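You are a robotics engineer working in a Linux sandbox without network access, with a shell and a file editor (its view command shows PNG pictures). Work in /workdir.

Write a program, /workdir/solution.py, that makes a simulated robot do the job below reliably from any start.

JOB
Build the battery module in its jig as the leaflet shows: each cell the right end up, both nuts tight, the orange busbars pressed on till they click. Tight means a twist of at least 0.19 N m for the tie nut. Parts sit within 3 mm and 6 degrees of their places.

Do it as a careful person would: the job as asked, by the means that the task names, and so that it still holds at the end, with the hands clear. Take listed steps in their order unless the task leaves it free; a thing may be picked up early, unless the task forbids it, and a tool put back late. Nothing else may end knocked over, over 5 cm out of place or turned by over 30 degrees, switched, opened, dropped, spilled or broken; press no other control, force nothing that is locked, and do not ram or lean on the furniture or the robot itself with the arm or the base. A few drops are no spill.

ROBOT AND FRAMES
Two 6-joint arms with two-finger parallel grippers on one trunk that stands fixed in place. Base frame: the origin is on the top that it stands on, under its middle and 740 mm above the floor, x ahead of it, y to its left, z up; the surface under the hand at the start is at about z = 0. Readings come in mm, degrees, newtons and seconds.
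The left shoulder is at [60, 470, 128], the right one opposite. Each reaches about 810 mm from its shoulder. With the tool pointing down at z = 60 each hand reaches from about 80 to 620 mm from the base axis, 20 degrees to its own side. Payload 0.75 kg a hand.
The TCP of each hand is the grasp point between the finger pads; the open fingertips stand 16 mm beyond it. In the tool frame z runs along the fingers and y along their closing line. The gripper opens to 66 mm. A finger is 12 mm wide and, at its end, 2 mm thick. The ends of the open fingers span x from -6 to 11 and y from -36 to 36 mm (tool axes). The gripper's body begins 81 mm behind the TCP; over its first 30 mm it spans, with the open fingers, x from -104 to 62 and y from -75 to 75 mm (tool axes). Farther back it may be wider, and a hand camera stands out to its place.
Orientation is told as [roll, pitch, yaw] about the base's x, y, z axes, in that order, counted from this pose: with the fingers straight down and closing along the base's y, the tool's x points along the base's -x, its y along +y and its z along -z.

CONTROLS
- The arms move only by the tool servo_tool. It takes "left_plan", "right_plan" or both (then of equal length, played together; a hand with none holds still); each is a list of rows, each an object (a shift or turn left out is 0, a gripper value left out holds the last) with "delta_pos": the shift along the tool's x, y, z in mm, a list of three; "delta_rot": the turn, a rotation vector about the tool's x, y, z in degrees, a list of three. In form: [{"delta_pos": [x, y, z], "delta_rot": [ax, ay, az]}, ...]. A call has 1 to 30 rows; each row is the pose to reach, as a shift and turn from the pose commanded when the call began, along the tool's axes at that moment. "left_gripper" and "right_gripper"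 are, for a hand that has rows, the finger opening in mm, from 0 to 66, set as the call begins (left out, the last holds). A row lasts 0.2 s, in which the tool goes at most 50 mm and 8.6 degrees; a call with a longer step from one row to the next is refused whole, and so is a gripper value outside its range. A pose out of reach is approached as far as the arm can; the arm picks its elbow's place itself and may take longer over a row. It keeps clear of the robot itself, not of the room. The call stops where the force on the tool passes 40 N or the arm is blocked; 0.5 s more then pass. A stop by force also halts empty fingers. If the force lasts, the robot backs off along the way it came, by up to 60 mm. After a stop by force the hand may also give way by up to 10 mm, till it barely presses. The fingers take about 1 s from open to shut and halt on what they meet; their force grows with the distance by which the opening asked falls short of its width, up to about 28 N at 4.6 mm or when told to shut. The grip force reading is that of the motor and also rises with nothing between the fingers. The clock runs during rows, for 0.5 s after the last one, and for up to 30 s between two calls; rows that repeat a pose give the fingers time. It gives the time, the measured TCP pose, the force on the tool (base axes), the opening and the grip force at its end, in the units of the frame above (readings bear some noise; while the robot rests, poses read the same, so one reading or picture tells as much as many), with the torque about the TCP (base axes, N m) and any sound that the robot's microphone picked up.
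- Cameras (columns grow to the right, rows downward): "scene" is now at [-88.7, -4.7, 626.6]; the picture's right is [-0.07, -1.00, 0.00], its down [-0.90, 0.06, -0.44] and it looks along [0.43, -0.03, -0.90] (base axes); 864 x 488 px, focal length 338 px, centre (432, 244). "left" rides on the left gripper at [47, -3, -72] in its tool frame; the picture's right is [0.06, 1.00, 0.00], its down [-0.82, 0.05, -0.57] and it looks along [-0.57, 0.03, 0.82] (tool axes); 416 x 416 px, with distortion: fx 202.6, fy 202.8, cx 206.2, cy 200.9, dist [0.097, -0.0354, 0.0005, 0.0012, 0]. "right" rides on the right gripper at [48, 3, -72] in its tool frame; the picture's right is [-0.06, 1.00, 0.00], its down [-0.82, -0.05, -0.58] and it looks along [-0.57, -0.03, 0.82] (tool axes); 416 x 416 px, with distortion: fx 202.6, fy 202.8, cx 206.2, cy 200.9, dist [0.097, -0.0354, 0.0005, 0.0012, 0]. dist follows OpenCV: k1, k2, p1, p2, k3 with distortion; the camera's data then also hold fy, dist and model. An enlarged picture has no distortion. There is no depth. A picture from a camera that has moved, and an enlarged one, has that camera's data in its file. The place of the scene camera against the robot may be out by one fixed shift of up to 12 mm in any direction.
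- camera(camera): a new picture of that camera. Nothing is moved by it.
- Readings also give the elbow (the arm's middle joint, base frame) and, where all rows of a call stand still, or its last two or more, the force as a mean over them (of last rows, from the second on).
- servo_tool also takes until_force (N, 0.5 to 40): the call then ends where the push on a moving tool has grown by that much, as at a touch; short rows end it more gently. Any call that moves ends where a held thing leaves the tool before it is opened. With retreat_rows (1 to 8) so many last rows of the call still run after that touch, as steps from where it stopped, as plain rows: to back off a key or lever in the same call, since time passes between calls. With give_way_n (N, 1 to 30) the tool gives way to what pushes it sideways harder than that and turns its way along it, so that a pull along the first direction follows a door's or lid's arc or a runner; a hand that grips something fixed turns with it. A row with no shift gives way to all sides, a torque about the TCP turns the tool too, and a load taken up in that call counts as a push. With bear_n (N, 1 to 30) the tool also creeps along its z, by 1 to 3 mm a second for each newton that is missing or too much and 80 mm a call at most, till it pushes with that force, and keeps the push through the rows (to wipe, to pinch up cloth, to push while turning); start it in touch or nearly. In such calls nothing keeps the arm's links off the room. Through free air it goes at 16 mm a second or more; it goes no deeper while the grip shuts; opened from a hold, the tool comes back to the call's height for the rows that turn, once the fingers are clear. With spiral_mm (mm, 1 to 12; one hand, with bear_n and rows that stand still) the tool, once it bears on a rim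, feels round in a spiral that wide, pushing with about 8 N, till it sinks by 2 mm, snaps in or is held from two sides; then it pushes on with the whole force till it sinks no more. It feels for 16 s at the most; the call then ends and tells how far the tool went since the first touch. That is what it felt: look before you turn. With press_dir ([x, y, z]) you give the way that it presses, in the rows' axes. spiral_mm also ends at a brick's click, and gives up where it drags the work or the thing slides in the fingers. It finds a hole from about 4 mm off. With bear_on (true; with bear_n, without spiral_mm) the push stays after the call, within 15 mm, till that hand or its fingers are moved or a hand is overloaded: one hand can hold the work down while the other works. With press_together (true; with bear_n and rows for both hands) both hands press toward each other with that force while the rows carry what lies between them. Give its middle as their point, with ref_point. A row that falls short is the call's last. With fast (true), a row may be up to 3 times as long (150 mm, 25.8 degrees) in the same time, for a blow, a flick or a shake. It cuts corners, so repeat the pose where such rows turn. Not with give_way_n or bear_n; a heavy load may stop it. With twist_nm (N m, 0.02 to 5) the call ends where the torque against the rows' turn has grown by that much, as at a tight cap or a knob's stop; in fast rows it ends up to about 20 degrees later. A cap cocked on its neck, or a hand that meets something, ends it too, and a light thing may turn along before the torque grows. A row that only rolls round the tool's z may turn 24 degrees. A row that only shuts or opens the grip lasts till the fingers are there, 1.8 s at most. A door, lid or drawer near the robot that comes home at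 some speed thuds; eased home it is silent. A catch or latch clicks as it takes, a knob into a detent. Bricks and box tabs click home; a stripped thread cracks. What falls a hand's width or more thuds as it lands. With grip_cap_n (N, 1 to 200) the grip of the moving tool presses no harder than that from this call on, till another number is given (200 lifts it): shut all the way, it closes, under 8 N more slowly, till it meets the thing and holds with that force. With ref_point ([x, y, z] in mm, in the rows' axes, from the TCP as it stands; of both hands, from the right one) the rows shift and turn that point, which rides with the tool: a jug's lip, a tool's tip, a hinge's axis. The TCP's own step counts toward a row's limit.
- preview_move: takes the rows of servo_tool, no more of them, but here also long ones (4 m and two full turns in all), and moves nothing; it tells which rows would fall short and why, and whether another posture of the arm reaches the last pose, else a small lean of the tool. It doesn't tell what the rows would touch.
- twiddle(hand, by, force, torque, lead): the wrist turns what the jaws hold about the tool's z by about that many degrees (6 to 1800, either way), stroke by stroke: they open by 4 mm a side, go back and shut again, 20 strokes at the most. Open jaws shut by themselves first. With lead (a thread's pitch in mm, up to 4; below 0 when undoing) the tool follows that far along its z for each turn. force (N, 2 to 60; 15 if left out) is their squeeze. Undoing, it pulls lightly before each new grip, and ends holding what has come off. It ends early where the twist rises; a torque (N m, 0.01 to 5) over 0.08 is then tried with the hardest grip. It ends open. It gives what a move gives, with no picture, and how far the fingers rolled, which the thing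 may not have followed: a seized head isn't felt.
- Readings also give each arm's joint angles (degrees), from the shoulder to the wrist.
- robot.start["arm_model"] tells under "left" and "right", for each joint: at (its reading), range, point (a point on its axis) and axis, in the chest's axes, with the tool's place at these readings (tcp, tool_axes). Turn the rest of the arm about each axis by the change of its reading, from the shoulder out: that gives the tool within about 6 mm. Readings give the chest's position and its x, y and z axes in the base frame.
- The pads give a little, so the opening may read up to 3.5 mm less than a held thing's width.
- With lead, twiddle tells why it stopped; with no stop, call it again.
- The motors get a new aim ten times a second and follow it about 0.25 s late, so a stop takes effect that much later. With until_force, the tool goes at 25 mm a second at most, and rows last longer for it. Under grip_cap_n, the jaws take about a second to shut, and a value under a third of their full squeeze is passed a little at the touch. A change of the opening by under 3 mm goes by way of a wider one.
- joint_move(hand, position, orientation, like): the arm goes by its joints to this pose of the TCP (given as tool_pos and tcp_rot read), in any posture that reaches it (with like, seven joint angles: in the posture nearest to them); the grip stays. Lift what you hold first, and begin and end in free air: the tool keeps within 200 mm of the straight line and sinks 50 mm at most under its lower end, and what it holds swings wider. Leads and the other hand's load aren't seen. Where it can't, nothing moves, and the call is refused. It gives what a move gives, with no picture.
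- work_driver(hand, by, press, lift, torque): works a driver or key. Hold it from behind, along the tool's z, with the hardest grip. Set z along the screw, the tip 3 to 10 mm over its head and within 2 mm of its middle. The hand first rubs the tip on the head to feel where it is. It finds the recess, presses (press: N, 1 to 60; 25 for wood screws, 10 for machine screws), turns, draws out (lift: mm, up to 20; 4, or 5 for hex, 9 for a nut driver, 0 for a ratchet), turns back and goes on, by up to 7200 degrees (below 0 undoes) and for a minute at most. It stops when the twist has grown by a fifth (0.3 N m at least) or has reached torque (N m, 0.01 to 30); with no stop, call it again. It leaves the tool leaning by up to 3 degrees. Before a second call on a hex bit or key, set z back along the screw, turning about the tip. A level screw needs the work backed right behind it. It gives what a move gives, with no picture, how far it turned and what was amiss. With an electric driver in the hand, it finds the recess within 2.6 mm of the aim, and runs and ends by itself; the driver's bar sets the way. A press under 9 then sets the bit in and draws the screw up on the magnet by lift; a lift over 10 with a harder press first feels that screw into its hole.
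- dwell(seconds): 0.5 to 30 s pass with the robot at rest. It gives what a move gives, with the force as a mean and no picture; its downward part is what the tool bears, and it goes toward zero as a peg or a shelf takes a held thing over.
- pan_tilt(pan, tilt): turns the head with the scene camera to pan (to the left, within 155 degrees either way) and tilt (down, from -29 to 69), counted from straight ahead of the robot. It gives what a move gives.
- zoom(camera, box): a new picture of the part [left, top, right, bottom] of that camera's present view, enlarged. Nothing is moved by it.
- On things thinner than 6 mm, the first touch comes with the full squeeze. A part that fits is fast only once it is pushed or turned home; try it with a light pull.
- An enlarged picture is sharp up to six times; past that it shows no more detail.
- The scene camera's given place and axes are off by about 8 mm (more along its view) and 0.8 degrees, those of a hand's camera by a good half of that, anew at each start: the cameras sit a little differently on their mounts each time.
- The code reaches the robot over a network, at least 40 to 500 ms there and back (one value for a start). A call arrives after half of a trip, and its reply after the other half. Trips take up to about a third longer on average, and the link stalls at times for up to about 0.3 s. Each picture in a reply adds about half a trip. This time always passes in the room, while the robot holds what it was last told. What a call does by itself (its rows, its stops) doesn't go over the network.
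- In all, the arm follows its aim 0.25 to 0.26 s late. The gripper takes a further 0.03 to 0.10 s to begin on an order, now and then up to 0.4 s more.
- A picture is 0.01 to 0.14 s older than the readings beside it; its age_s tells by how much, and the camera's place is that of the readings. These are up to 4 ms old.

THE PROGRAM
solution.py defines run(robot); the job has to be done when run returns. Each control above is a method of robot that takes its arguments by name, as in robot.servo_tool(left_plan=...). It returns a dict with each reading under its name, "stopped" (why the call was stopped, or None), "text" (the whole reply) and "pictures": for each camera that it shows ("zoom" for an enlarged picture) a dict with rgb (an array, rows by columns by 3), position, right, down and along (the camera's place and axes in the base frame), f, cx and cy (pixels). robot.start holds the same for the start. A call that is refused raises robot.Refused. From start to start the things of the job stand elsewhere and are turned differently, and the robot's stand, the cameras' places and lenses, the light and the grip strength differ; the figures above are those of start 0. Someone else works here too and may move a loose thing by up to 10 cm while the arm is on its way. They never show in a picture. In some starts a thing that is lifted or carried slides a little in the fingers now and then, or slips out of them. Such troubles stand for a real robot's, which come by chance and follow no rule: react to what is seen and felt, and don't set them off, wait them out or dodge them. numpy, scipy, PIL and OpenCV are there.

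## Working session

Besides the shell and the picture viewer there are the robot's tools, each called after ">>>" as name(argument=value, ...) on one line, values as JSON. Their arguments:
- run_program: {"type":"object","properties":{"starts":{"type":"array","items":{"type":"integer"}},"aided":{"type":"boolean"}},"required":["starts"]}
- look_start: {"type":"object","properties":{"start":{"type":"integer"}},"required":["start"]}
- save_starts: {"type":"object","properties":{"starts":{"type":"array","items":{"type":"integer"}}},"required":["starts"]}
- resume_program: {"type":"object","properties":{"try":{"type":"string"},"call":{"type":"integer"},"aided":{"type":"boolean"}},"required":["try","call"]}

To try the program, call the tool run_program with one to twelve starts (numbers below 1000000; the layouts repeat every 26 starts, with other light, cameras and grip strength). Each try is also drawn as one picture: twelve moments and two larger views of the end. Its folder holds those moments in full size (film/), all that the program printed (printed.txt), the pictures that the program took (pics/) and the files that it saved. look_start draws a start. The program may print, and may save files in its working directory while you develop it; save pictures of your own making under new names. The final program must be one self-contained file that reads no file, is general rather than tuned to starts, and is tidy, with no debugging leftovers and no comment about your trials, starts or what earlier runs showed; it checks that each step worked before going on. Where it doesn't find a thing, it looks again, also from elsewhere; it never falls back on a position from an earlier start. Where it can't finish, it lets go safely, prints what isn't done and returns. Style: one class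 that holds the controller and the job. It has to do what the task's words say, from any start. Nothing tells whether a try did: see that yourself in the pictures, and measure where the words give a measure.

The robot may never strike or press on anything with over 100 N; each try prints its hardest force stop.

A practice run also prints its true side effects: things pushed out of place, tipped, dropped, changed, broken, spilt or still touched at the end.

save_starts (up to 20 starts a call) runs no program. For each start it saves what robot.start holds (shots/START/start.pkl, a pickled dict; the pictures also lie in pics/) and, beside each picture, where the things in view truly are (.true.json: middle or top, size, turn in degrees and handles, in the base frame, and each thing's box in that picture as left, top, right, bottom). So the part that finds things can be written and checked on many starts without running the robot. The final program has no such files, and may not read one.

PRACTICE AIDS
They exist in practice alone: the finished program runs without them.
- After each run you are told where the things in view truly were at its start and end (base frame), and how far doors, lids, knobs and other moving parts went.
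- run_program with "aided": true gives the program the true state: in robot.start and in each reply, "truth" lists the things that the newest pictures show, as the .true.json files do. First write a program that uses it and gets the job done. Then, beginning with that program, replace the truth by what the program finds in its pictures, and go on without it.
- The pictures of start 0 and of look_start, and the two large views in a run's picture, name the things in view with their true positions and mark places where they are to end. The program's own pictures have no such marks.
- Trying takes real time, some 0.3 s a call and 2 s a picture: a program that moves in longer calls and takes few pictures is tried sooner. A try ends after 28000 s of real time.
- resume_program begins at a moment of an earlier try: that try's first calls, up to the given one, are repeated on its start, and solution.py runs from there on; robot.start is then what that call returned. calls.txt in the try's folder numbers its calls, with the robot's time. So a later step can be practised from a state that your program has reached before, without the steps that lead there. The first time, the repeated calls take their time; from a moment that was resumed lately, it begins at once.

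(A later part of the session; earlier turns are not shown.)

View /workdir/runs/064_start312/film.png

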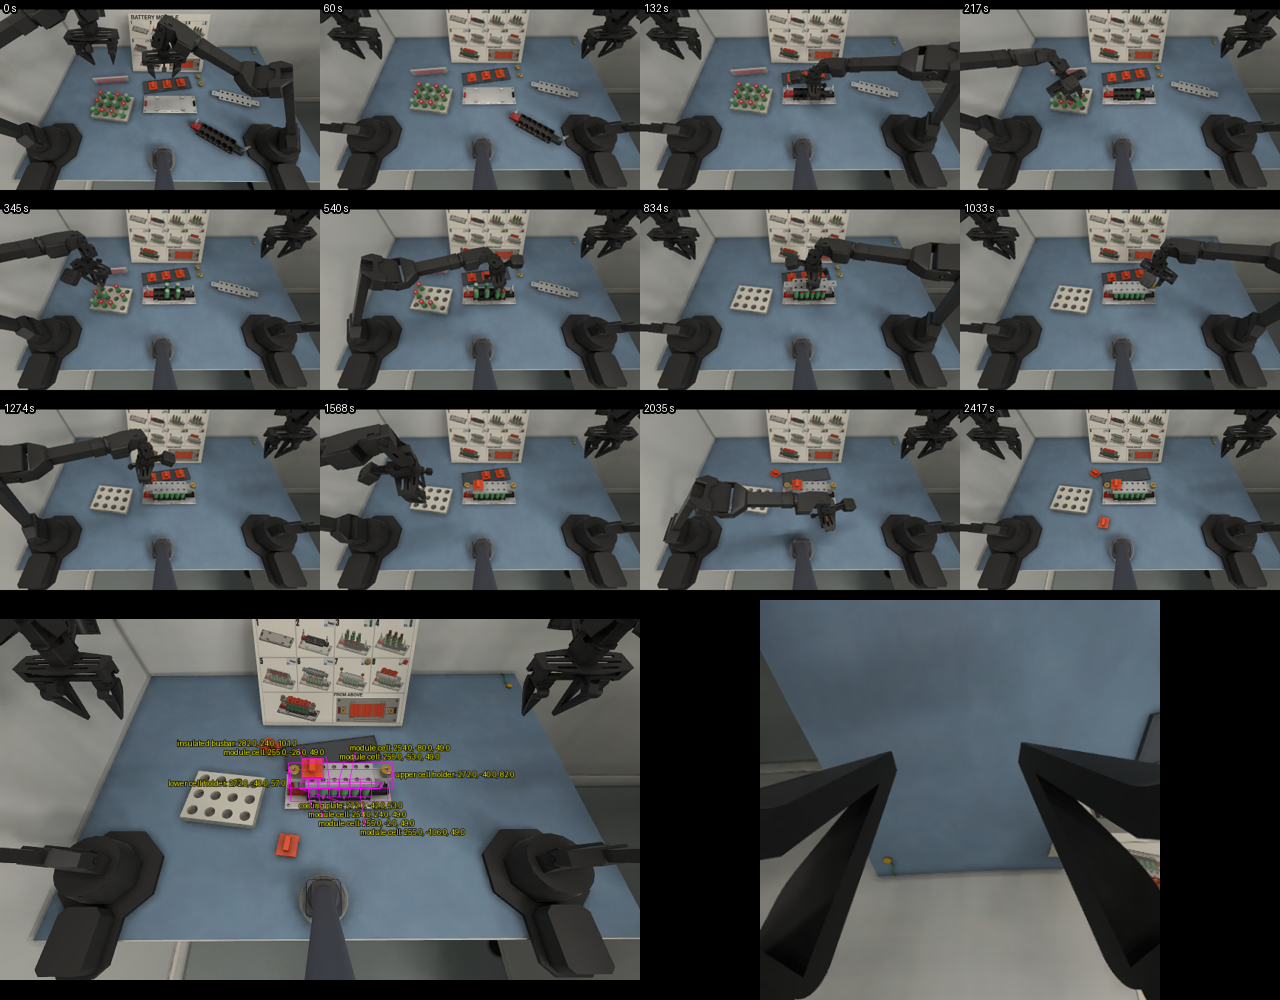

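```bash
cd /workdir && wc -l src/*.py && cat src/f_job.py
```

```text
   90 src/a_geom.py
   65 src/b2_fit.py
  224 src/b_vision.py
  204 src/c_parts.py
   75 src/d2_fallen.py
  154 src/d_kin.py
  332 src/e_core.py
  210 src/f_job.py
  424 src/g_steps.py
 1778 total

    # ------------------------------------------------------------ finding the parts

    def aim_head(self, pan, tilt):
        self.call('pan_tilt', pan=pan, tilt=tilt)
        told = camera_pose(self.robot.camera(camera='scene')['pictures']['scene'])
        self.put(self.head, None, told, [10, 10, 10, 0.7, 0.7, 0.7])

    def add_part(self, kind, T, doubt=None):
        """A loose part that is about there."""
        part = self.spare.pop() if self.spare else self.add_body(kind)
        part.kind, part.shape, part.floor = kind, MODELS[kind], KINDS[kind].floor
        part.fallen = part.end_on = False
        self.put(part, None, T, KINDS[kind].resting if doubt is None else doubt)
        self.parts.append(part)
        return part

    def forget(self, part):
        self.parts.remove(part)
        self.placed = None if part is self.placed else self.placed
        self.spare.append(part)

    def loose(self, kind):
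        return [part for part in self.parts if part.kind == kind and part.parent is None]

    def missing(self):
        """How many more of each kind have to be found."""
        wanted = Counter(['jig', 'leaflet'] + [place.kind for place in self.todo[bool(self.placed):]])
        return {kind: wanted[kind] - len(self.loose(kind)) for kind in KINDS if wanted[kind] > len(self.loose(kind))}

    def depth_in(self, part, points):
        return depth_in(part.shape, apply(inv(self.where(part)), points))

    def is_taken(self, T):
        """Whether a known thing already is where another would stand."""
        spots = [T[:3, 3] + height * Z for height in (4, 12)]
        return any(self.depth_in(other, spots).max() > -6 for other in self.parts)

    def find(self, kind, views, least=SURE_GRADE):
        """Adds the best places for the missing parts of a kind in views of the table, if they earn that grade."""
        spec, count, spots, graded = KINDS[kind], self.missing().get(kind, 0), [], []
        for view, area in views if count else []:
            found = search_table(view, self.where(view.camera), MODELS[kind], spec.level, area, spec.yaws, spec.grid)
            if kind == 'lower':  # only their colours tell its ends apart
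                found += [(score, T @ pose(yaw=180)) for score, T in found]
            spots += [(score, T, view) for score, T in found if score > 0.3]
        for score, T, view in sorted(spots, key=lambda spot: -spot[0]):
            if len(graded) < 2 * count + 6 and not self.is_taken(T):
                part = self.add_part(kind, T)
                fit = self.fit(view, part, within=1.5 + spec.grid)
                if fit and fit.good and score + fit.share > least:
                    doubts = sum(norm(T[:3, 3] - spot) < 8 for spot in self.doubted)
                    graded.append((score + fit.share - 0.3 * doubts, T, view))
                self.forget(part)
        for grade, T, view in sorted(graded, key=lambda spot: -spot[0]):
            if kind in self.missing() and not self.is_taken(T):
                part = self.add_part(kind, T)
                self.note_find(kind, grade, T, [g[0] for g in graded])  #dev
                if not self.match(view, part, within=1.5 + spec.grid):
                    self.forget(part)

    def clue(self, view, spot):
        """The colours in a view of a spot that no known part explains."""
        inward, unknown = inv(self.where(view.camera)), np.ones(view.size[::-1], np.uint8)
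        for part in self.parts:
            corners = apply(inward @ self.where(part), part.shape.corners)
            if part.kind not in ('jig', 'lower', 'upper') and corners[:, 2].min() > 20:
                cv2.fillConvexPoly(unknown, cv2.convexHull(project(view, corners).astype(np.int32)), 0)
        colours = np.float32((colour_masks(view) - 0.3) * cv2.erode(unknown, np.ones((7, 7), np.uint8))[..., None])
        return Record(view=view, inward=inward,
                      colours=cv2.GaussianBlur(colours, (0, 0), 4.0 * view.f / apply(inward, spot)[2]))

    def find_stray(self, kinds, views):
        """Adds a cell or nut that has got away, however it lies: where the most of its colour is unexplained."""
        spec, best = KINDS[kinds[0]], Record(colour=0.15, spot=None)
        for view, (x, y) in views:
            grid = box(np.arange(*x, 4.0), np.arange(*y, 4.0), [spec.top / 2])
            clue = self.clue(view, grid.mean(0))
            colour = colours_at([clue], grid)[:, spec.colour] * (grid[:, :2].max(1) < FARTHEST - 90)
            for spot in self.searched:
                colour[np.linalg.norm(grid - spot, axis=1) < 25] *= 0.6
            if colour.max() > best.colour:
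                best = Record(colour=colour.max(), spot=grid[colour.argmax()], clue=clue)
        if best.spot is None:
            return
        self.searched.append(best.spot)
        clues = [best.clue]
        for arm in self.look_round(best.spot):
            view = self.picture(arm.camera, best.spot + box(*[(-80, 80)] * 3))
            for part in self.parts:
                self.match(view, part)
            clues.append(self.clue(view, best.spot))
        self.note_clues(kinds, best.spot, clues)  #dev
        for part in self.stray_cells(kinds, clues, best.spot) if spec is CELL else [self.stray_nut(clues, best.spot)]:
            part.fallen = lean(part.T) > 18
            self.note('stray', part.kind, 0, apply(part.T, spec.top / 2 * Z), part.T[:3, 2])  #dev
            if self.match(view, part):
                self.match(best.clue.view, part)
                self.searched.pop()
                break
            self.forget(part)
        self.park()

    def stray_cells(self, kinds, clues, near):
        """Adds the cell that some clues show, first with one and then with the other end as its top."""
        middle, axis = search_cell(clues, near)
        kind = max(kinds, key=lambda kind: 0.7 - axis[2] if kind == 'minus' else axis[2])
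        for up in (axis, -axis) if kind == 'plus' else (-axis, axis):
            level = np.cross(up, Z) / norm(np.cross(up, Z))
            T = pose(middle - up * CELL_LENGTH / 2, np.c_[np.cross(level, up), level, up])
            cell = self.add_part(kind, T, np.zeros(6))
            self.loosen(cell, [3, 3, 7, 8, 8, 6], middle)
            cell.floor = cell.floor if abs(up[2]) > 0.7 else -99.0
            yield cell

    def stray_nut(self, clues, near):
        """Adds the nut that some clues show, on the table or on another part."""
        grid = near * (1, 1, 0) + box(*[np.arange(-70, 70, 2.0)] * 2, np.arange(10, 110, 4.0))
        brass = colours_at(clues, grid)[:, NUT.colour]
        middle = grid[(brass > brass.max() - 0.2) & (abs(grid - grid[brass.argmax()]).max(1) < 15)].mean(0)
        below = middle - np.outer(np.arange(0, middle[2], 0.5), Z)
        solid = np.any([self.depth_in(part, below) > 0 for part in self.parts], axis=0)
        spot = below[solid.argmax() if solid.any() else -1]
        return self.add_part('nut', search_nut(clues[1:], spot), [2, 2, 1, 1, 1, 8])

    def look_round(self, spot):
        """Brings a hand's camera to three sides of a spot, where there is room; gives its arm each time."""
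        def cost(tour):
            return sum(stop.strain + 0.3 * abs(stop.turn - turn) for stop, turn in zip(tour, (-70, 0, 70)))
        tours = []
        for arm in self.arms:
            stops = []
            for turn in range(-140, 141, 35):
                yaw = heading(arm.chain.points[0] - spot) + turn
                goal = hand_pose(apply(pose(spot, yaw=yaw), (70, 0, 140)), yaw)
                stops.append(Record(arm=arm, turn=turn, goal=goal, strain=self.strain(arm, goal)))
            tours += itertools.combinations(stops, 3)
        first, middle, last = min(tours, key=cost)
        for stop in (last, first, middle):
            self.park(but=stop.arm)
            self.travel(stop.arm, stop.goal, 66)
            yield stop.arm

    def area_view(self, x, y):
        """An enlarged scene picture of an area of the table, with that area."""
        return self.picture(self.head, box(np.add(x, (-90, 90)), np.add(y, (-60, 60)), (0,))), (x, y)

    def survey(self):
        """Checks where the loose parts are and finds the missing ones, with the hands' cameras if need be."""
        self.park()
        views = [self.area_view(x, y) for x in ((-80, 150), (150, 380), (380, 620))
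                 for y in ((-660, -220), (-220, 220), (220, 660))]
        for part in [part for kind in KINDS if kind not in ('jig', 'leaflet') for part in self.loose(kind)]:
            fits = [self.fit(view, part) for view, _ in views]
            if any(fits) and not any(fit.good for fit in fits if fit):
                self.forget(part)
        for spec in (CELL, CELL, NUT) if self.built else ():
            short = [kind for kind in Counter(self.missing()).elements() if KINDS[kind] is spec]
            if 0 < len(short) <= 2:
                self.find_stray(short, views)
        for kind in self.missing():
            if kind == 'minus' and self.loose('plus'):  # their tray shows them best in a picture of its own
                spots = np.array([self.where(cell)[:2, 3] for cell in self.loose('plus')])
                x, y = np.c_[spots.min(0) - 60, spots.max(0) + 60]
                views.insert(0, (self.picture(self.head, box(x, y, (20, 74))), (x, y)))
            self.find(kind, views)
        for arm in self.arms:
            for x, y in ((380, 330), (330, 90), (150, 200)):
                if set(self.missing()) - {'leaflet'}:
                    self.look_from_above(arm, x, y * arm.side)
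        self.park()
        for kind in self.missing():
            self.find(kind, views, 0.0)

    def look_from_above(self, arm, x, y):
        """Looks for the missing parts with a hand's camera."""
        self.park(but=arm)
        self.travel(arm, hand_pose((x, y, 230), heading((x, y) - arm.chain.points[0, :2]), 0), 66)
        view = self.picture(arm.camera)
        for part in list(self.parts):
            self.match(view, part)
        for kind in self.missing():
            self.find(kind, [(view, ((x - 220, x + 220), (y - 220, y + 220)))])

    def bare_spots(self, radius):
        """Points in front of the robot around which the scene camera shows nothing but table."""
        self.park()
        view, (x, y) = self.area_view((40, 460), (-330, 330))
        grid = np.stack(np.meshgrid(np.arange(*x, 2.0), np.arange(*y, 2.0), [0.0], indexing='ij'), -1)[:, :, 0]
        u = project(view, apply(inv(self.where(self.head)), grid)).astype(np.float32)
        flat = cv2.remap(view.tints[..., 1:], u[..., 0], u[..., 1], cv2.INTER_LINEAR)
        unlike = abs(flat - np.median(flat, axis=(0, 1))) * (0.4, 1, 1, 1) > 0.15
        edge = abs(flat - cv2.blur(flat, (5, 5))) > 0.06
        room = 2 * cv2.distanceTransform(np.pad(~(unlike | edge).any(2), 1).astype(np.uint8), cv2.DIST_L2, 5)
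        return grid[::12, ::12][room[1:-1:12, 1:-1:12] > radius]

    def calibrate(self, arm):
        """Learns where the hand's camera sits from the fingers, and the joints' errors from views of the jig."""
        for opening in (24, 66):
            self.grip(arm, opening)
            tips = apply(self.where(arm.tool), box((-9, 9), (-opening, opening), (-20, 16)))
            self.match(self.picture(arm.camera, tips), arm.fingers)
        jig = self.built['jig']
        for turn, tilt, height in ((0, 15, 190), (40, 5, 160), (-35, 20, 160)):
            centre = self.where(jig)[:3, 3]
            back = (arm.chain.points[0] - centre) * (1, 1, 0)
            at = centre + back / norm(back) * max(60.0, norm(back) - 470) + height * Z
            self.travel(arm, hand_pose(at, heading(back) + turn, tilt))
            self.inspect(arm.camera, jig, self.around(jig, 150))
        self.park()
```

```bash
cd /workdir && cat src/g_steps.py
```

```text
    # ------------------------------------------------------------ taking a part

    def strain(self, arm, T, part=None):
        """How awkward a pose of the tool is: out of reach, near a joint's end, or near the table or other things.

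        If the hand is to take a part, its open fingers need room too.
        """
        chain, inner = self.as_read(arm, T)
        q = posture(chain, inner)
        miss = norm(gap(inner, forward(chain, q)[0]))
        room = np.minimum(q - chain.low, chain.high - q)
        cost = 200 * miss + np.maximum(8 - room, 0).sum() + 0.02 * abs(q[5])
        cost += 0.5 * max(0.0, 52 - q[2]) + 3 * max(0.0, 20 - q[4])  # neither elbow nor wrist should be straight
        fingers = finger_points(KINDS[part.kind].opening) if part else np.zeros((0, 3))
        points = apply(T, np.vstack([HAND, fingers]))
        cost += max(0.0, 20 - points[:len(HAND), 2].min()) ** 2 / 10
        cost += max(0.0, points[:, :2].max() + 15 - FARTHEST) ** 2
        for thing in self.parts + [self.stand]:
            if thing is not arm.load and thing is not part:
                by_hand, by_fingers = np.split(self.depth_in(thing, points), [len(HAND)])
                cost += (20 + by_hand).max(initial=0) ** 2 / 10 + (3 + by_fingers).max(initial=0) ** 2 / 3
        return cost

    def distrust(self, T):
        """A strain that grows each time that a pose of the tool is tried in the same step."""
        return 10 * sum(norm(gap(T, earlier)) < 15 for earlier in self.tried)

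    def grips_for(self, place):
        """Strain, arm and grip for each way of lowering a part into a place, the handiest first."""
        spec, seat, options = KINDS[place.kind], self.seat(place), []
        for arm in self.arms:
            for side in (0, 180):
                for tilt, shift in spec.grips:
                    grip = grip_pose(place.kind, side, tilt, shift)
                    cost = max(self.strain(arm, raised(seat, height) @ grip) for height in (0, spec.mouth + 15))
                    options.append((cost + 0.5 * abs(tilt - spec.grips[0][0]) + 0.3 * abs(shift), arm, grip))
        return sorted(options, key=lambda option: option[0])

    def choose(self, part, grips):
        """The one of these grips that is best also for picking the part up, and from which side."""
        best = Record(cost=np.inf)
        for cost, arm, grip in grips:
            for spin in KINDS[part.kind].spins:
                T = self.where(part) @ pose(yaw=spin) @ grip
                total = cost + self.distrust(T)
                total += 300 * max(0.0, abs(T[2, 1]) - 0.1) + 5 * max(0.0, 135 - lean(T))  # it has to come from above
                if total < best.cost - 1.5:
                    total += max(self.strain(arm, raised(T, height), part) for height in (0, 50))
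                    if total < best.cost:
                        best = Record(cost=total, arm=arm, grip=grip, spin=spin)
        self.note('choice', part.kind, best.arm.name, round(best.cost, 1), round(grips[0][0], 1), best.spin, gap(best.grip, pose(axes=DOWN)))  #dev
        return best

    def fetch(self, place):
        """Takes a part for a place, by way of the table if the arm that suits the place cannot reach it."""
        grips = self.grips_for(place)
        for part in self.loose(place.kind):
            self.put_right(part, grips[0][1])
        standing = [part for part in self.loose(place.kind) if not part.fallen]
        if not standing:
            raise RuntimeError('none was found standing')
        part = min(standing, key=lambda other: norm(gap(self.where(other), self.seat(place))[:3]))
        choice = self.choose(part, grips)
        if choice.cost > grips[0][0] + AWKWARD and is_small(part):
            far = [(0.0, arm, grip_pose(part.kind, 0, 20)) for arm in self.arms]
            self.put_aside(self.take(part, self.choose(part, far)), taker=grips[0][1])
            choice = self.choose(part, grips)
        return self.take(part, choice)

    def put_right(self, part, taker):
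        """Stands a fallen part up, a quarter turn at a time; it may wait for more room.

        At first it may also be set down as it lies, but in a handier place.
        """
        most = lean(part.T) + 45
        while part.fallen:
            choice = self.choose(part, [(cost, arm, grip) for cost, grip in righting_grips(part.kind)
                                        for arm in self.arms if tilt_after(grip) < most])
            if choice.cost > AWKWARD and not all(other.fallen for other in self.loose(part.kind)):
                return
            self.put_aside(self.take(part, choice), taker)
            most = tilt_after(choice.grip)

    def spot(self, arm, part):
        """Makes sure that a loose part still is where it was, or very near."""
        for doubt in ([0.5, 0.5, 0, 0, 0, 0.5], [5.0, 5.0, 2.0, 1.5, 1.5, 5.0]):
            self.loosen(part, np.multiply(doubt, [1, 1, 1, 1, 1, part.fallen or len(KINDS[part.kind].yaws) > 1]))
            if self.inspect(arm.camera, part, self.around(part, 35)):
                return
        self.disbelieve(part, 'it is not where it was seen')

    def disbelieve(self, part, reason):
        """Gives up a find; in the next search, other places will be preferred."""
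        self.doubted.append(self.where(part)[:3, 3])
        self.forget(part)
        raise RuntimeError(reason)

    def take(self, part, choice):
        """Grips a part and lifts it; gives the arm that holds it."""
        arm, spec = choice.arm, KINDS[part.kind]
        part.T = part.T @ pose(yaw=choice.spin)
        low = spec.top - spec.pad + 14

        def goal(height):
            return raised(self.where(part) @ choice.grip, height)
        self.tried.append(goal(0))
        if not self.has_room(goal(low + 45)):
            self.disbelieve(part, 'there is no room to take it')
        self.park(but=arm)
        self.travel(arm, goal(low + 45), spec.opening)
        part.end_on = part.kind == 'plate' and len(self.tried) > 1
        self.spot(arm, part)
        self.move(arm, goal(low))
        part.end_on = part.kind == 'plate'
        self.spot(arm, part)
        self.settle(arm, goal(low), box((0,), (-30, 30), (16,)), 1.0)
        self.move(arm, goal(0), 6.0, free=False)
        self.settle(arm, goal(0), [16 * Z], 1.0)
        self.grip(arm, 0)
        self.note('gripped', arm.opening, self.reply[arm.name + '_grasp_force'], gap(self.where(arm.tool), goal(0)))  #dev
        start, away = self.where(arm.tool), self.off_the_foot(part)
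        if part.T[2, 3] < JIG_TOP - 2:
            part.home = pose(away) @ part.T
        arm.load, part.floor, part.grip = part, -99.0, choice.grip
        self.hand_over(part, arm.tool)
        self.loosen(part, [0.7, 1.2, 0.7, 1.2, 1.2, 1.2], PAD)
        for step in ([0.4 * away + 3 * Z] if away.any() else []) + [away + 45 * Z]:
            self.move(arm, pose(step) @ start, 8.0, free=False)
        self.check_load(arm)
        return arm

    def off_the_foot(self, part):
        """The shift that brings a part on the table clear of the arms' feet."""
        points = apply(self.where(part), part.shape.rows[:, :3])
        away = min((((point - arm.chain.points[0]) * (1, 1, 0)) for arm in self.arms for point in points), key=norm)
        return away / norm(away) * np.clip(FOOT + 20 - norm(away), 0, 25)

    def holds(self, arm):
        width = KINDS[arm.load.kind].width
        return width - 5 < arm.opening < width + 2

    def check_load(self, arm, place=None):
        """Measures anew how the load sits in the fingers, where it may have slid, and where its place is."""
        part = arm.load
        if not self.holds(arm):
            raise RuntimeError('it is not in the hand')
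        points = self.around(part)
        if place:
            points = np.vstack([points, apply(self.seat(place), box((-40, 40), (-40, 40), (20,)))])
        for doubt in (CREEP, SLIDE):
            self.loosen(part, doubt, PAD)
            seen = self.inspect(arm.camera, part, points)
            if place and not is_small(part):  # the hand's camera does not show how its ends lie
                from_above = self.inspect(self.head, part, np.vstack([points, self.around(self.built['jig'])]))
                seen = from_above or (seen and part.kind != 'plate')
            if seen or part.kind == 'plate' and not place:  # seen end-on, the plate may blend in with a wall
                self.note('in hand', gap(part.T, pose(axes=DOWN)), arm.opening)  #dev
                return
        raise RuntimeError('it sits badly in the hand')

    # ------------------------------------------------------------ setting it down

    def seat(self, place):
        return self.where(self.built[place.on]) @ place.seat

    def misfit(self, part, place):
        """How far the ends of a part's underside are from their places: sideways and upward."""
        keys = KINDS[part.kind].keys
        misses = apply(inv(self.seat(place)) @ self.where(part), keys) - keys
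        return np.linalg.norm(misses[:, :2], axis=1).max(), misses[:, 2].max()

    def over(self, arm, seat, height):
        """The tool's pose that holds its load so high over a seat."""
        return raised(seat, height) @ inv(arm.load.T)

    def line_up(self, arm, place, height, tolerance):
        self.check_load(arm, place)
        goal = self.over(arm, self.seat(place), height)
        if lean(arm.load.grip @ arm.load.T) > 15 or self.strain(arm, goal) > 150:
            raise RuntimeError('it has turned too far in the hand')
        self.settle(arm, goal, apply(arm.load.T, KINDS[place.kind].keys), tolerance)

    def feed_in(self, arm, place):
        """Lowers the load into its place; where it catches, lifts it and aims anew, and then a little aside."""
        spec = KINDS[place.kind]
        self.travel(arm, self.over(arm, self.seat(place), spec.approach))
        self.line_up(arm, place, spec.approach, 2.5)
        for aside in (0 * X, 0 * X, X, -X, Y, -Y):
            aim = Record(kind=place.kind, on=place.on, seat=place.seat @ pose(2 * spec.play * aside))
            self.move(arm, self.over(arm, self.seat(aim), spec.mouth + 4), 10.0, free=False)
            self.line_up(arm, aim, spec.mouth + 4, spec.play)
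            if self.press_on(arm, aim) if place.kind == 'busbar' else self.slide_in(arm, aim):
                return
            self.lift(arm, max(0.0, spec.mouth + 4 - self.misfit(arm.load, place)[1]) + 2)
            self.loosen(arm.tool, WOBBLE)
            self.loosen(arm.load, SLIDE if is_small(arm.load) else CREEP, PAD)
        raise RuntimeError('it catches on its way in')

    def slide_in(self, arm, place):
        """Whether the load goes all the way down; one that catches may slide or turn in the fingers."""
        spec, shove = KINDS[place.kind], 0.0
        for height in spec.stages:
            self.move(arm, self.over(arm, self.seat(place) @ pose(shove * X), height), 4.0, free=False)
            if place.kind == 'upper' and height > 0:
                self.rub(arm, place)
            self.check_load(arm, place)
            self.note('lowered', height, gap(inv(self.seat(place)) @ self.where(arm.load), np.eye(4)))  #dev
            sideways, upward = self.misfit(arm.load, place)
            if sideways > 3.5 or upward > max(height, spec.rest) + spec.give or lean(self.where(arm.load)) > 6:
                return False
            if place.kind == 'lower':  # an end that hangs on its stop comes off it when shoved toward the other end
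                shove = np.clip(-100 * self.where(arm.load)[2, 0], -2.5, 2.5)
        return upward < max(height, spec.rest) + 3.5

    def rub(self, arm, place):
        """While the load rests on the mouth of its place, rubs it round in a widening spiral."""
        mouth = KINDS[place.kind].mouth
        for half in range(8):
            if self.misfit(arm.load, place)[1] < mouth - 3:
                return
            path = [arm.q]
            for angle in 180 * half + np.arange(30, 181, 30):
                aside = pose(rot(angle * Z) @ X * (0.8 + angle / 500))
                path.append(inverse(*self.as_read(arm, self.over(arm, self.seat(place) @ aside, mouth - 6)), path[-1]))
            self.follow(arm, path[1:], free=False)
            self.note('rubbed', half, gap(inv(self.seat(place)) @ self.where(arm.load), np.eye(4)))  #dev

    def press_on(self, arm, place):
        """Whether the load clicks on; it then gets one more push, which is eased but never turns into a pull."""
        for height in KINDS[place.kind].stages:
            self.move(arm, self.over(arm, self.seat(place), height), 4.0, free=False)
            self.note('pressed', height, gap(inv(self.seat(place)) @ self.where(arm.load), np.eye(4)))  #dev
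            if self.clicked:
                self.move(arm, self.over(arm, self.seat(place), height - 7), 4.0, free=False)
                self.lift(arm, -1.0)
                return True
        return False

    def release(self, arm, parent, play):
        """Opens the fingers by so much; from now on the load rests on the parent."""
        part = arm.load
        self.hand_over(part, parent)
        self.grip(arm, min(66.0, KINDS[part.kind].width + play))
        self.loosen(part, [1.0, 1.0, 1.5, 1.0, 1.0, 1.0])
        self.loosen(arm.tool, 0.5 * WOBBLE)
        arm.load, part.end_on = None, False

    def put_aside(self, arm, taker=None):
        """Sets the load on the table: a big part where it lay, a small one where it is best taken next."""
        part, tilt = arm.load, tilt_after(arm.load.grip)
        onward = next(grip for _, grip in righting_grips(part.kind) if tilt_after(grip) == tilt - 90) if tilt else None

        def toward(other, spot):
            return heading(other.chain.points[0] - spot)

        def cost(seat):
            taking, T = 0.0, self.over(arm, seat, 0)
            if tilt:
                taking = self.strain(arm, seat @ onward)
            elif taker:
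                taking = self.strain(taker, hand_pose(seat[:3, 3] + 30 * Z, toward(taker, seat[:3, 3])))
            return self.strain(arm, T) + self.distrust(T) + taking
        if not is_small(part):
            seats = [part.home, part.home @ pose(yaw=180)]
        elif tilt:
            seats = [pose(spot, yaw=yaw) @ at_rest(part.kind, tilt)
                     for spot in self.bare_spots(50)[::2] for yaw in range(0, 360, 45)]
        else:
            seats = [pose(spot, yaw=toward(arm, spot) - heading(part.T[0, :3]) + turn)
                     for spot in self.bare_spots(34) for turn in ((0, -70, 70) if lean(part.grip) < 140 else (0,))]
        if not seats:
            raise RuntimeError('there is no room on the table')
        seat = min(seats, key=cost)
        self.note('aside', seat[:3, 3], cost(seat), len(seats), tilt)  #dev
        self.tried.append(self.over(arm, seat, 0))
        self.travel(arm, self.over(arm, seat, 25))
        seen = self.match(self.picture(arm.camera, self.around(part)), part)
        self.settle(arm, self.over(arm, seat, 25), [part.T[:3, 3]], 2.0)
        self.move(arm, self.over(arm, seat, -2 if part.kind == 'nut' else -4), 5.0, free=False)
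        self.release(arm, None, 14)
        self.put(part, None, pose(part.T[:3, 3] * (1, 1, 0) + seat[2, 3] * Z, seat[:3, :3]), [3, 3, 0.2, 0.2, 0.2, 2])
        self.lift(arm, 45)
        if is_small(part) and not seen or part.kind == 'nut' and part.fallen and not tilt:
            self.forget(part)
            raise RuntimeError('it was set down and needs a new look')
        part.fallen = tilt > 0

    # ------------------------------------------------------------ the nuts

    def screw_down(self, nut, place):
        """Turns a nut that sits on its stud, stroke by stroke, until it is tight."""
        spec, arm = KINDS['nut'], self.grips_for(place)[0][1]
        self.put(nut, nut.parent, raised(place.seat, self.misfit(nut, place)[1]), [0.2, 0.2, 1.0, 0.2, 0.2, 0.0])
        behind = heading(arm.chain.points[0] - self.seat(place)[:3, 3])
        grip = grip_pose('nut', behind + STROKE / 2 - heading(self.seat(place)[:3, 0]), 0)
        self.park(but=arm)
        self.travel(arm, raised(self.where(nut) @ grip, 22), spec.opening)
        if not self.inspect(arm.camera, nut, self.around(nut, 50)):
            self.forget(nut)
            raise RuntimeError('it is not on its stud')
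        self.settle(arm, raised(self.where(nut) @ grip, 22), [16 * Z], 1.5)
        self.move(arm, self.where(nut) @ grip, 6.0, free=False)
        for _ in range(int(2 * spec.rest / PITCH * 360 / STROKE)):
            self.settle(arm, self.where(nut) @ grip, [10 * Z], 1.0)
            start, height = arm.aim[5], self.misfit(nut, place)[1]
            self.grip(arm, 0)
            if abs(arm.opening - spec.width) > 5:
                raise RuntimeError('the fingers miss it')
            if height > spec.rest - 1.2:  # a light push until the thread has taken
                self.lift(arm, -2.0)
            tight = not self.roll(arm, STROKE, twist_nm=0.2) and self.tighten(arm)
            self.grip(arm, spec.opening)
            self.roll(arm, arm.sense * (start - arm.aim[5]))
            nut.T = raised(nut.T, -np.clip(height, 0.0, PITCH * STROKE / 360))
            self.loosen(nut, [0, 0, 0.4, 0, 0, 0])
            self.inspect(arm.camera, nut, self.around(nut, 50))
            self.note('nut', gap(nut.T, place.seat))  #dev
            if tight:
                self.lift(arm, 45)
                if self.misfit(nut, place)[1] > 2.5:
                    raise RuntimeError('it binds before it is down')
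                return
        raise RuntimeError('it does not get tight')

    def tighten(self, arm):
        """Turns on in small steps; True once the twist is high enough, or levels off well above what is needed."""
        twists = []
        while len(twists) < 10 and max(twists, default=0.0) < TIGHT:
            self.roll(arm, 2.0)
            twists.append(-forward(arm.chain, arm.q)[0][:3, 2] @ self.reply[arm.name + '_moment'])
        self.note('twists', np.array(twists))  #dev
        return max(twists) > 0.8 * TIGHT

    # ------------------------------------------------------------ the job

    def confirm(self, place):
        """Looks whether the part that was let go sits in its place; in doubt, looks again from other sides."""
        part, spec, seen = self.placed, KINDS[place.kind], False
        nearby = [arm for arm in self.arms if not arm.parked]
        for arm in itertools.chain(nearby, self.look_round(self.seat(place)[:3, 3])):
            shown = self.inspect(arm.camera, part, self.around(part, 40))
            if not (shown and is_small(part)):
                self.park()
                shown = self.inspect(self.head, part, self.around(self.built['jig'], 40)) or shown
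            sideways, upward = self.misfit(part, place)
            self.note('verified', shown, place.kind, gap(part.T, place.seat), round(sideways, 1), round(upward, 1))  #dev
            fast = self.clicked or place.kind != 'busbar'
            if shown and fast and sideways < 6 and upward < spec.rest + spec.proud and lean(part.T) < 8:
                return
            seen = seen or shown
            self.loosen(part, np.full(6, 3.0))
        self.placed = None
        if not seen:
            self.forget(part)
            raise RuntimeError('it is not seen in its place')
        self.hand_over(part, None)
        raise RuntimeError('it does not sit in its place')

    def install(self, place):
        """One try at a step of the leaflet; a part that an earlier try has put in its place stays there."""
        if not self.placed:
            arm, self.clicked = self.fetch(place), False
            self.feed_in(arm, place)
            self.placed = part = arm.load
            self.release(arm, self.built[place.on], KINDS[place.kind].free)
            if place.kind == 'plate':  # it drops the last bit, since the fingers do not fit between the cells
                part.T = raised(part.T, -self.misfit(part, place)[1])
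            self.lift(arm, 45)
        self.confirm(place)
        if place.kind == 'nut':
            self.screw_down(self.placed, place)
        if place.kind == 'upper':  # the studs leave it no play
            seat = place.seat @ pose(yaw=180 * (self.placed.T[0, 0] < 0))
            self.put(self.placed, self.placed.parent, seat, np.zeros(6))
        self.built[place.kind], self.placed, self.tried = self.placed, None, []

    def empty_hands(self):
        for arm in self.arms:
            if arm.load and self.holds(arm):
                self.put_aside(arm)
            elif not arm.parked:
                if arm.load:
                    self.forget(arm.load)
                    arm.load = None
                self.grip(arm, min(66.0, arm.opening + 10))
                self.lift(arm, 30)
        self.park()

    def set_up(self):
        self.aim_head(0, 62)
        self.survey()
        if not self.loose('jig'):
            raise RuntimeError('the jig was not found')
        self.built['jig'] = self.loose('jig')[0]
        self.stand.shape = stand_model(np.array([cell.T[:3, 3] for cell in self.loose('plus') + self.loose('minus')]))
        for arm in self.arms:
            self.calibrate(arm)

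    def persist(self, name, step):
        """Tries a step until it works, each time anew with empty hands and a fresh look at the table."""
        for attempt in range(TRIES):
            try:
                if attempt:
                    self.empty_hands()
                    self.survey()
                step()
                return True
            except (RuntimeError, self.robot.Refused) as mishap:
                print(f'Trouble with {name}: {mishap}.')
                self.note('MISHAP', name, mishap)  #dev
        return False

    def build(self):
        if self.built or self.persist('the jig', self.set_up):
            while self.todo and self.persist(self.todo[0].name, lambda: self.install(self.todo[0])):
                self.todo.pop(0)
                self.checkpoint(str(len(LEAFLET) - len(self.todo)))  #dev
        self.persist('clearing the hands', self.empty_hands)
        print('Not done: ' + ', '.join(place.name for place in self.todo) if self.todo else 'The module is built.')


def run(robot):
    Assembler(robot).build()
```

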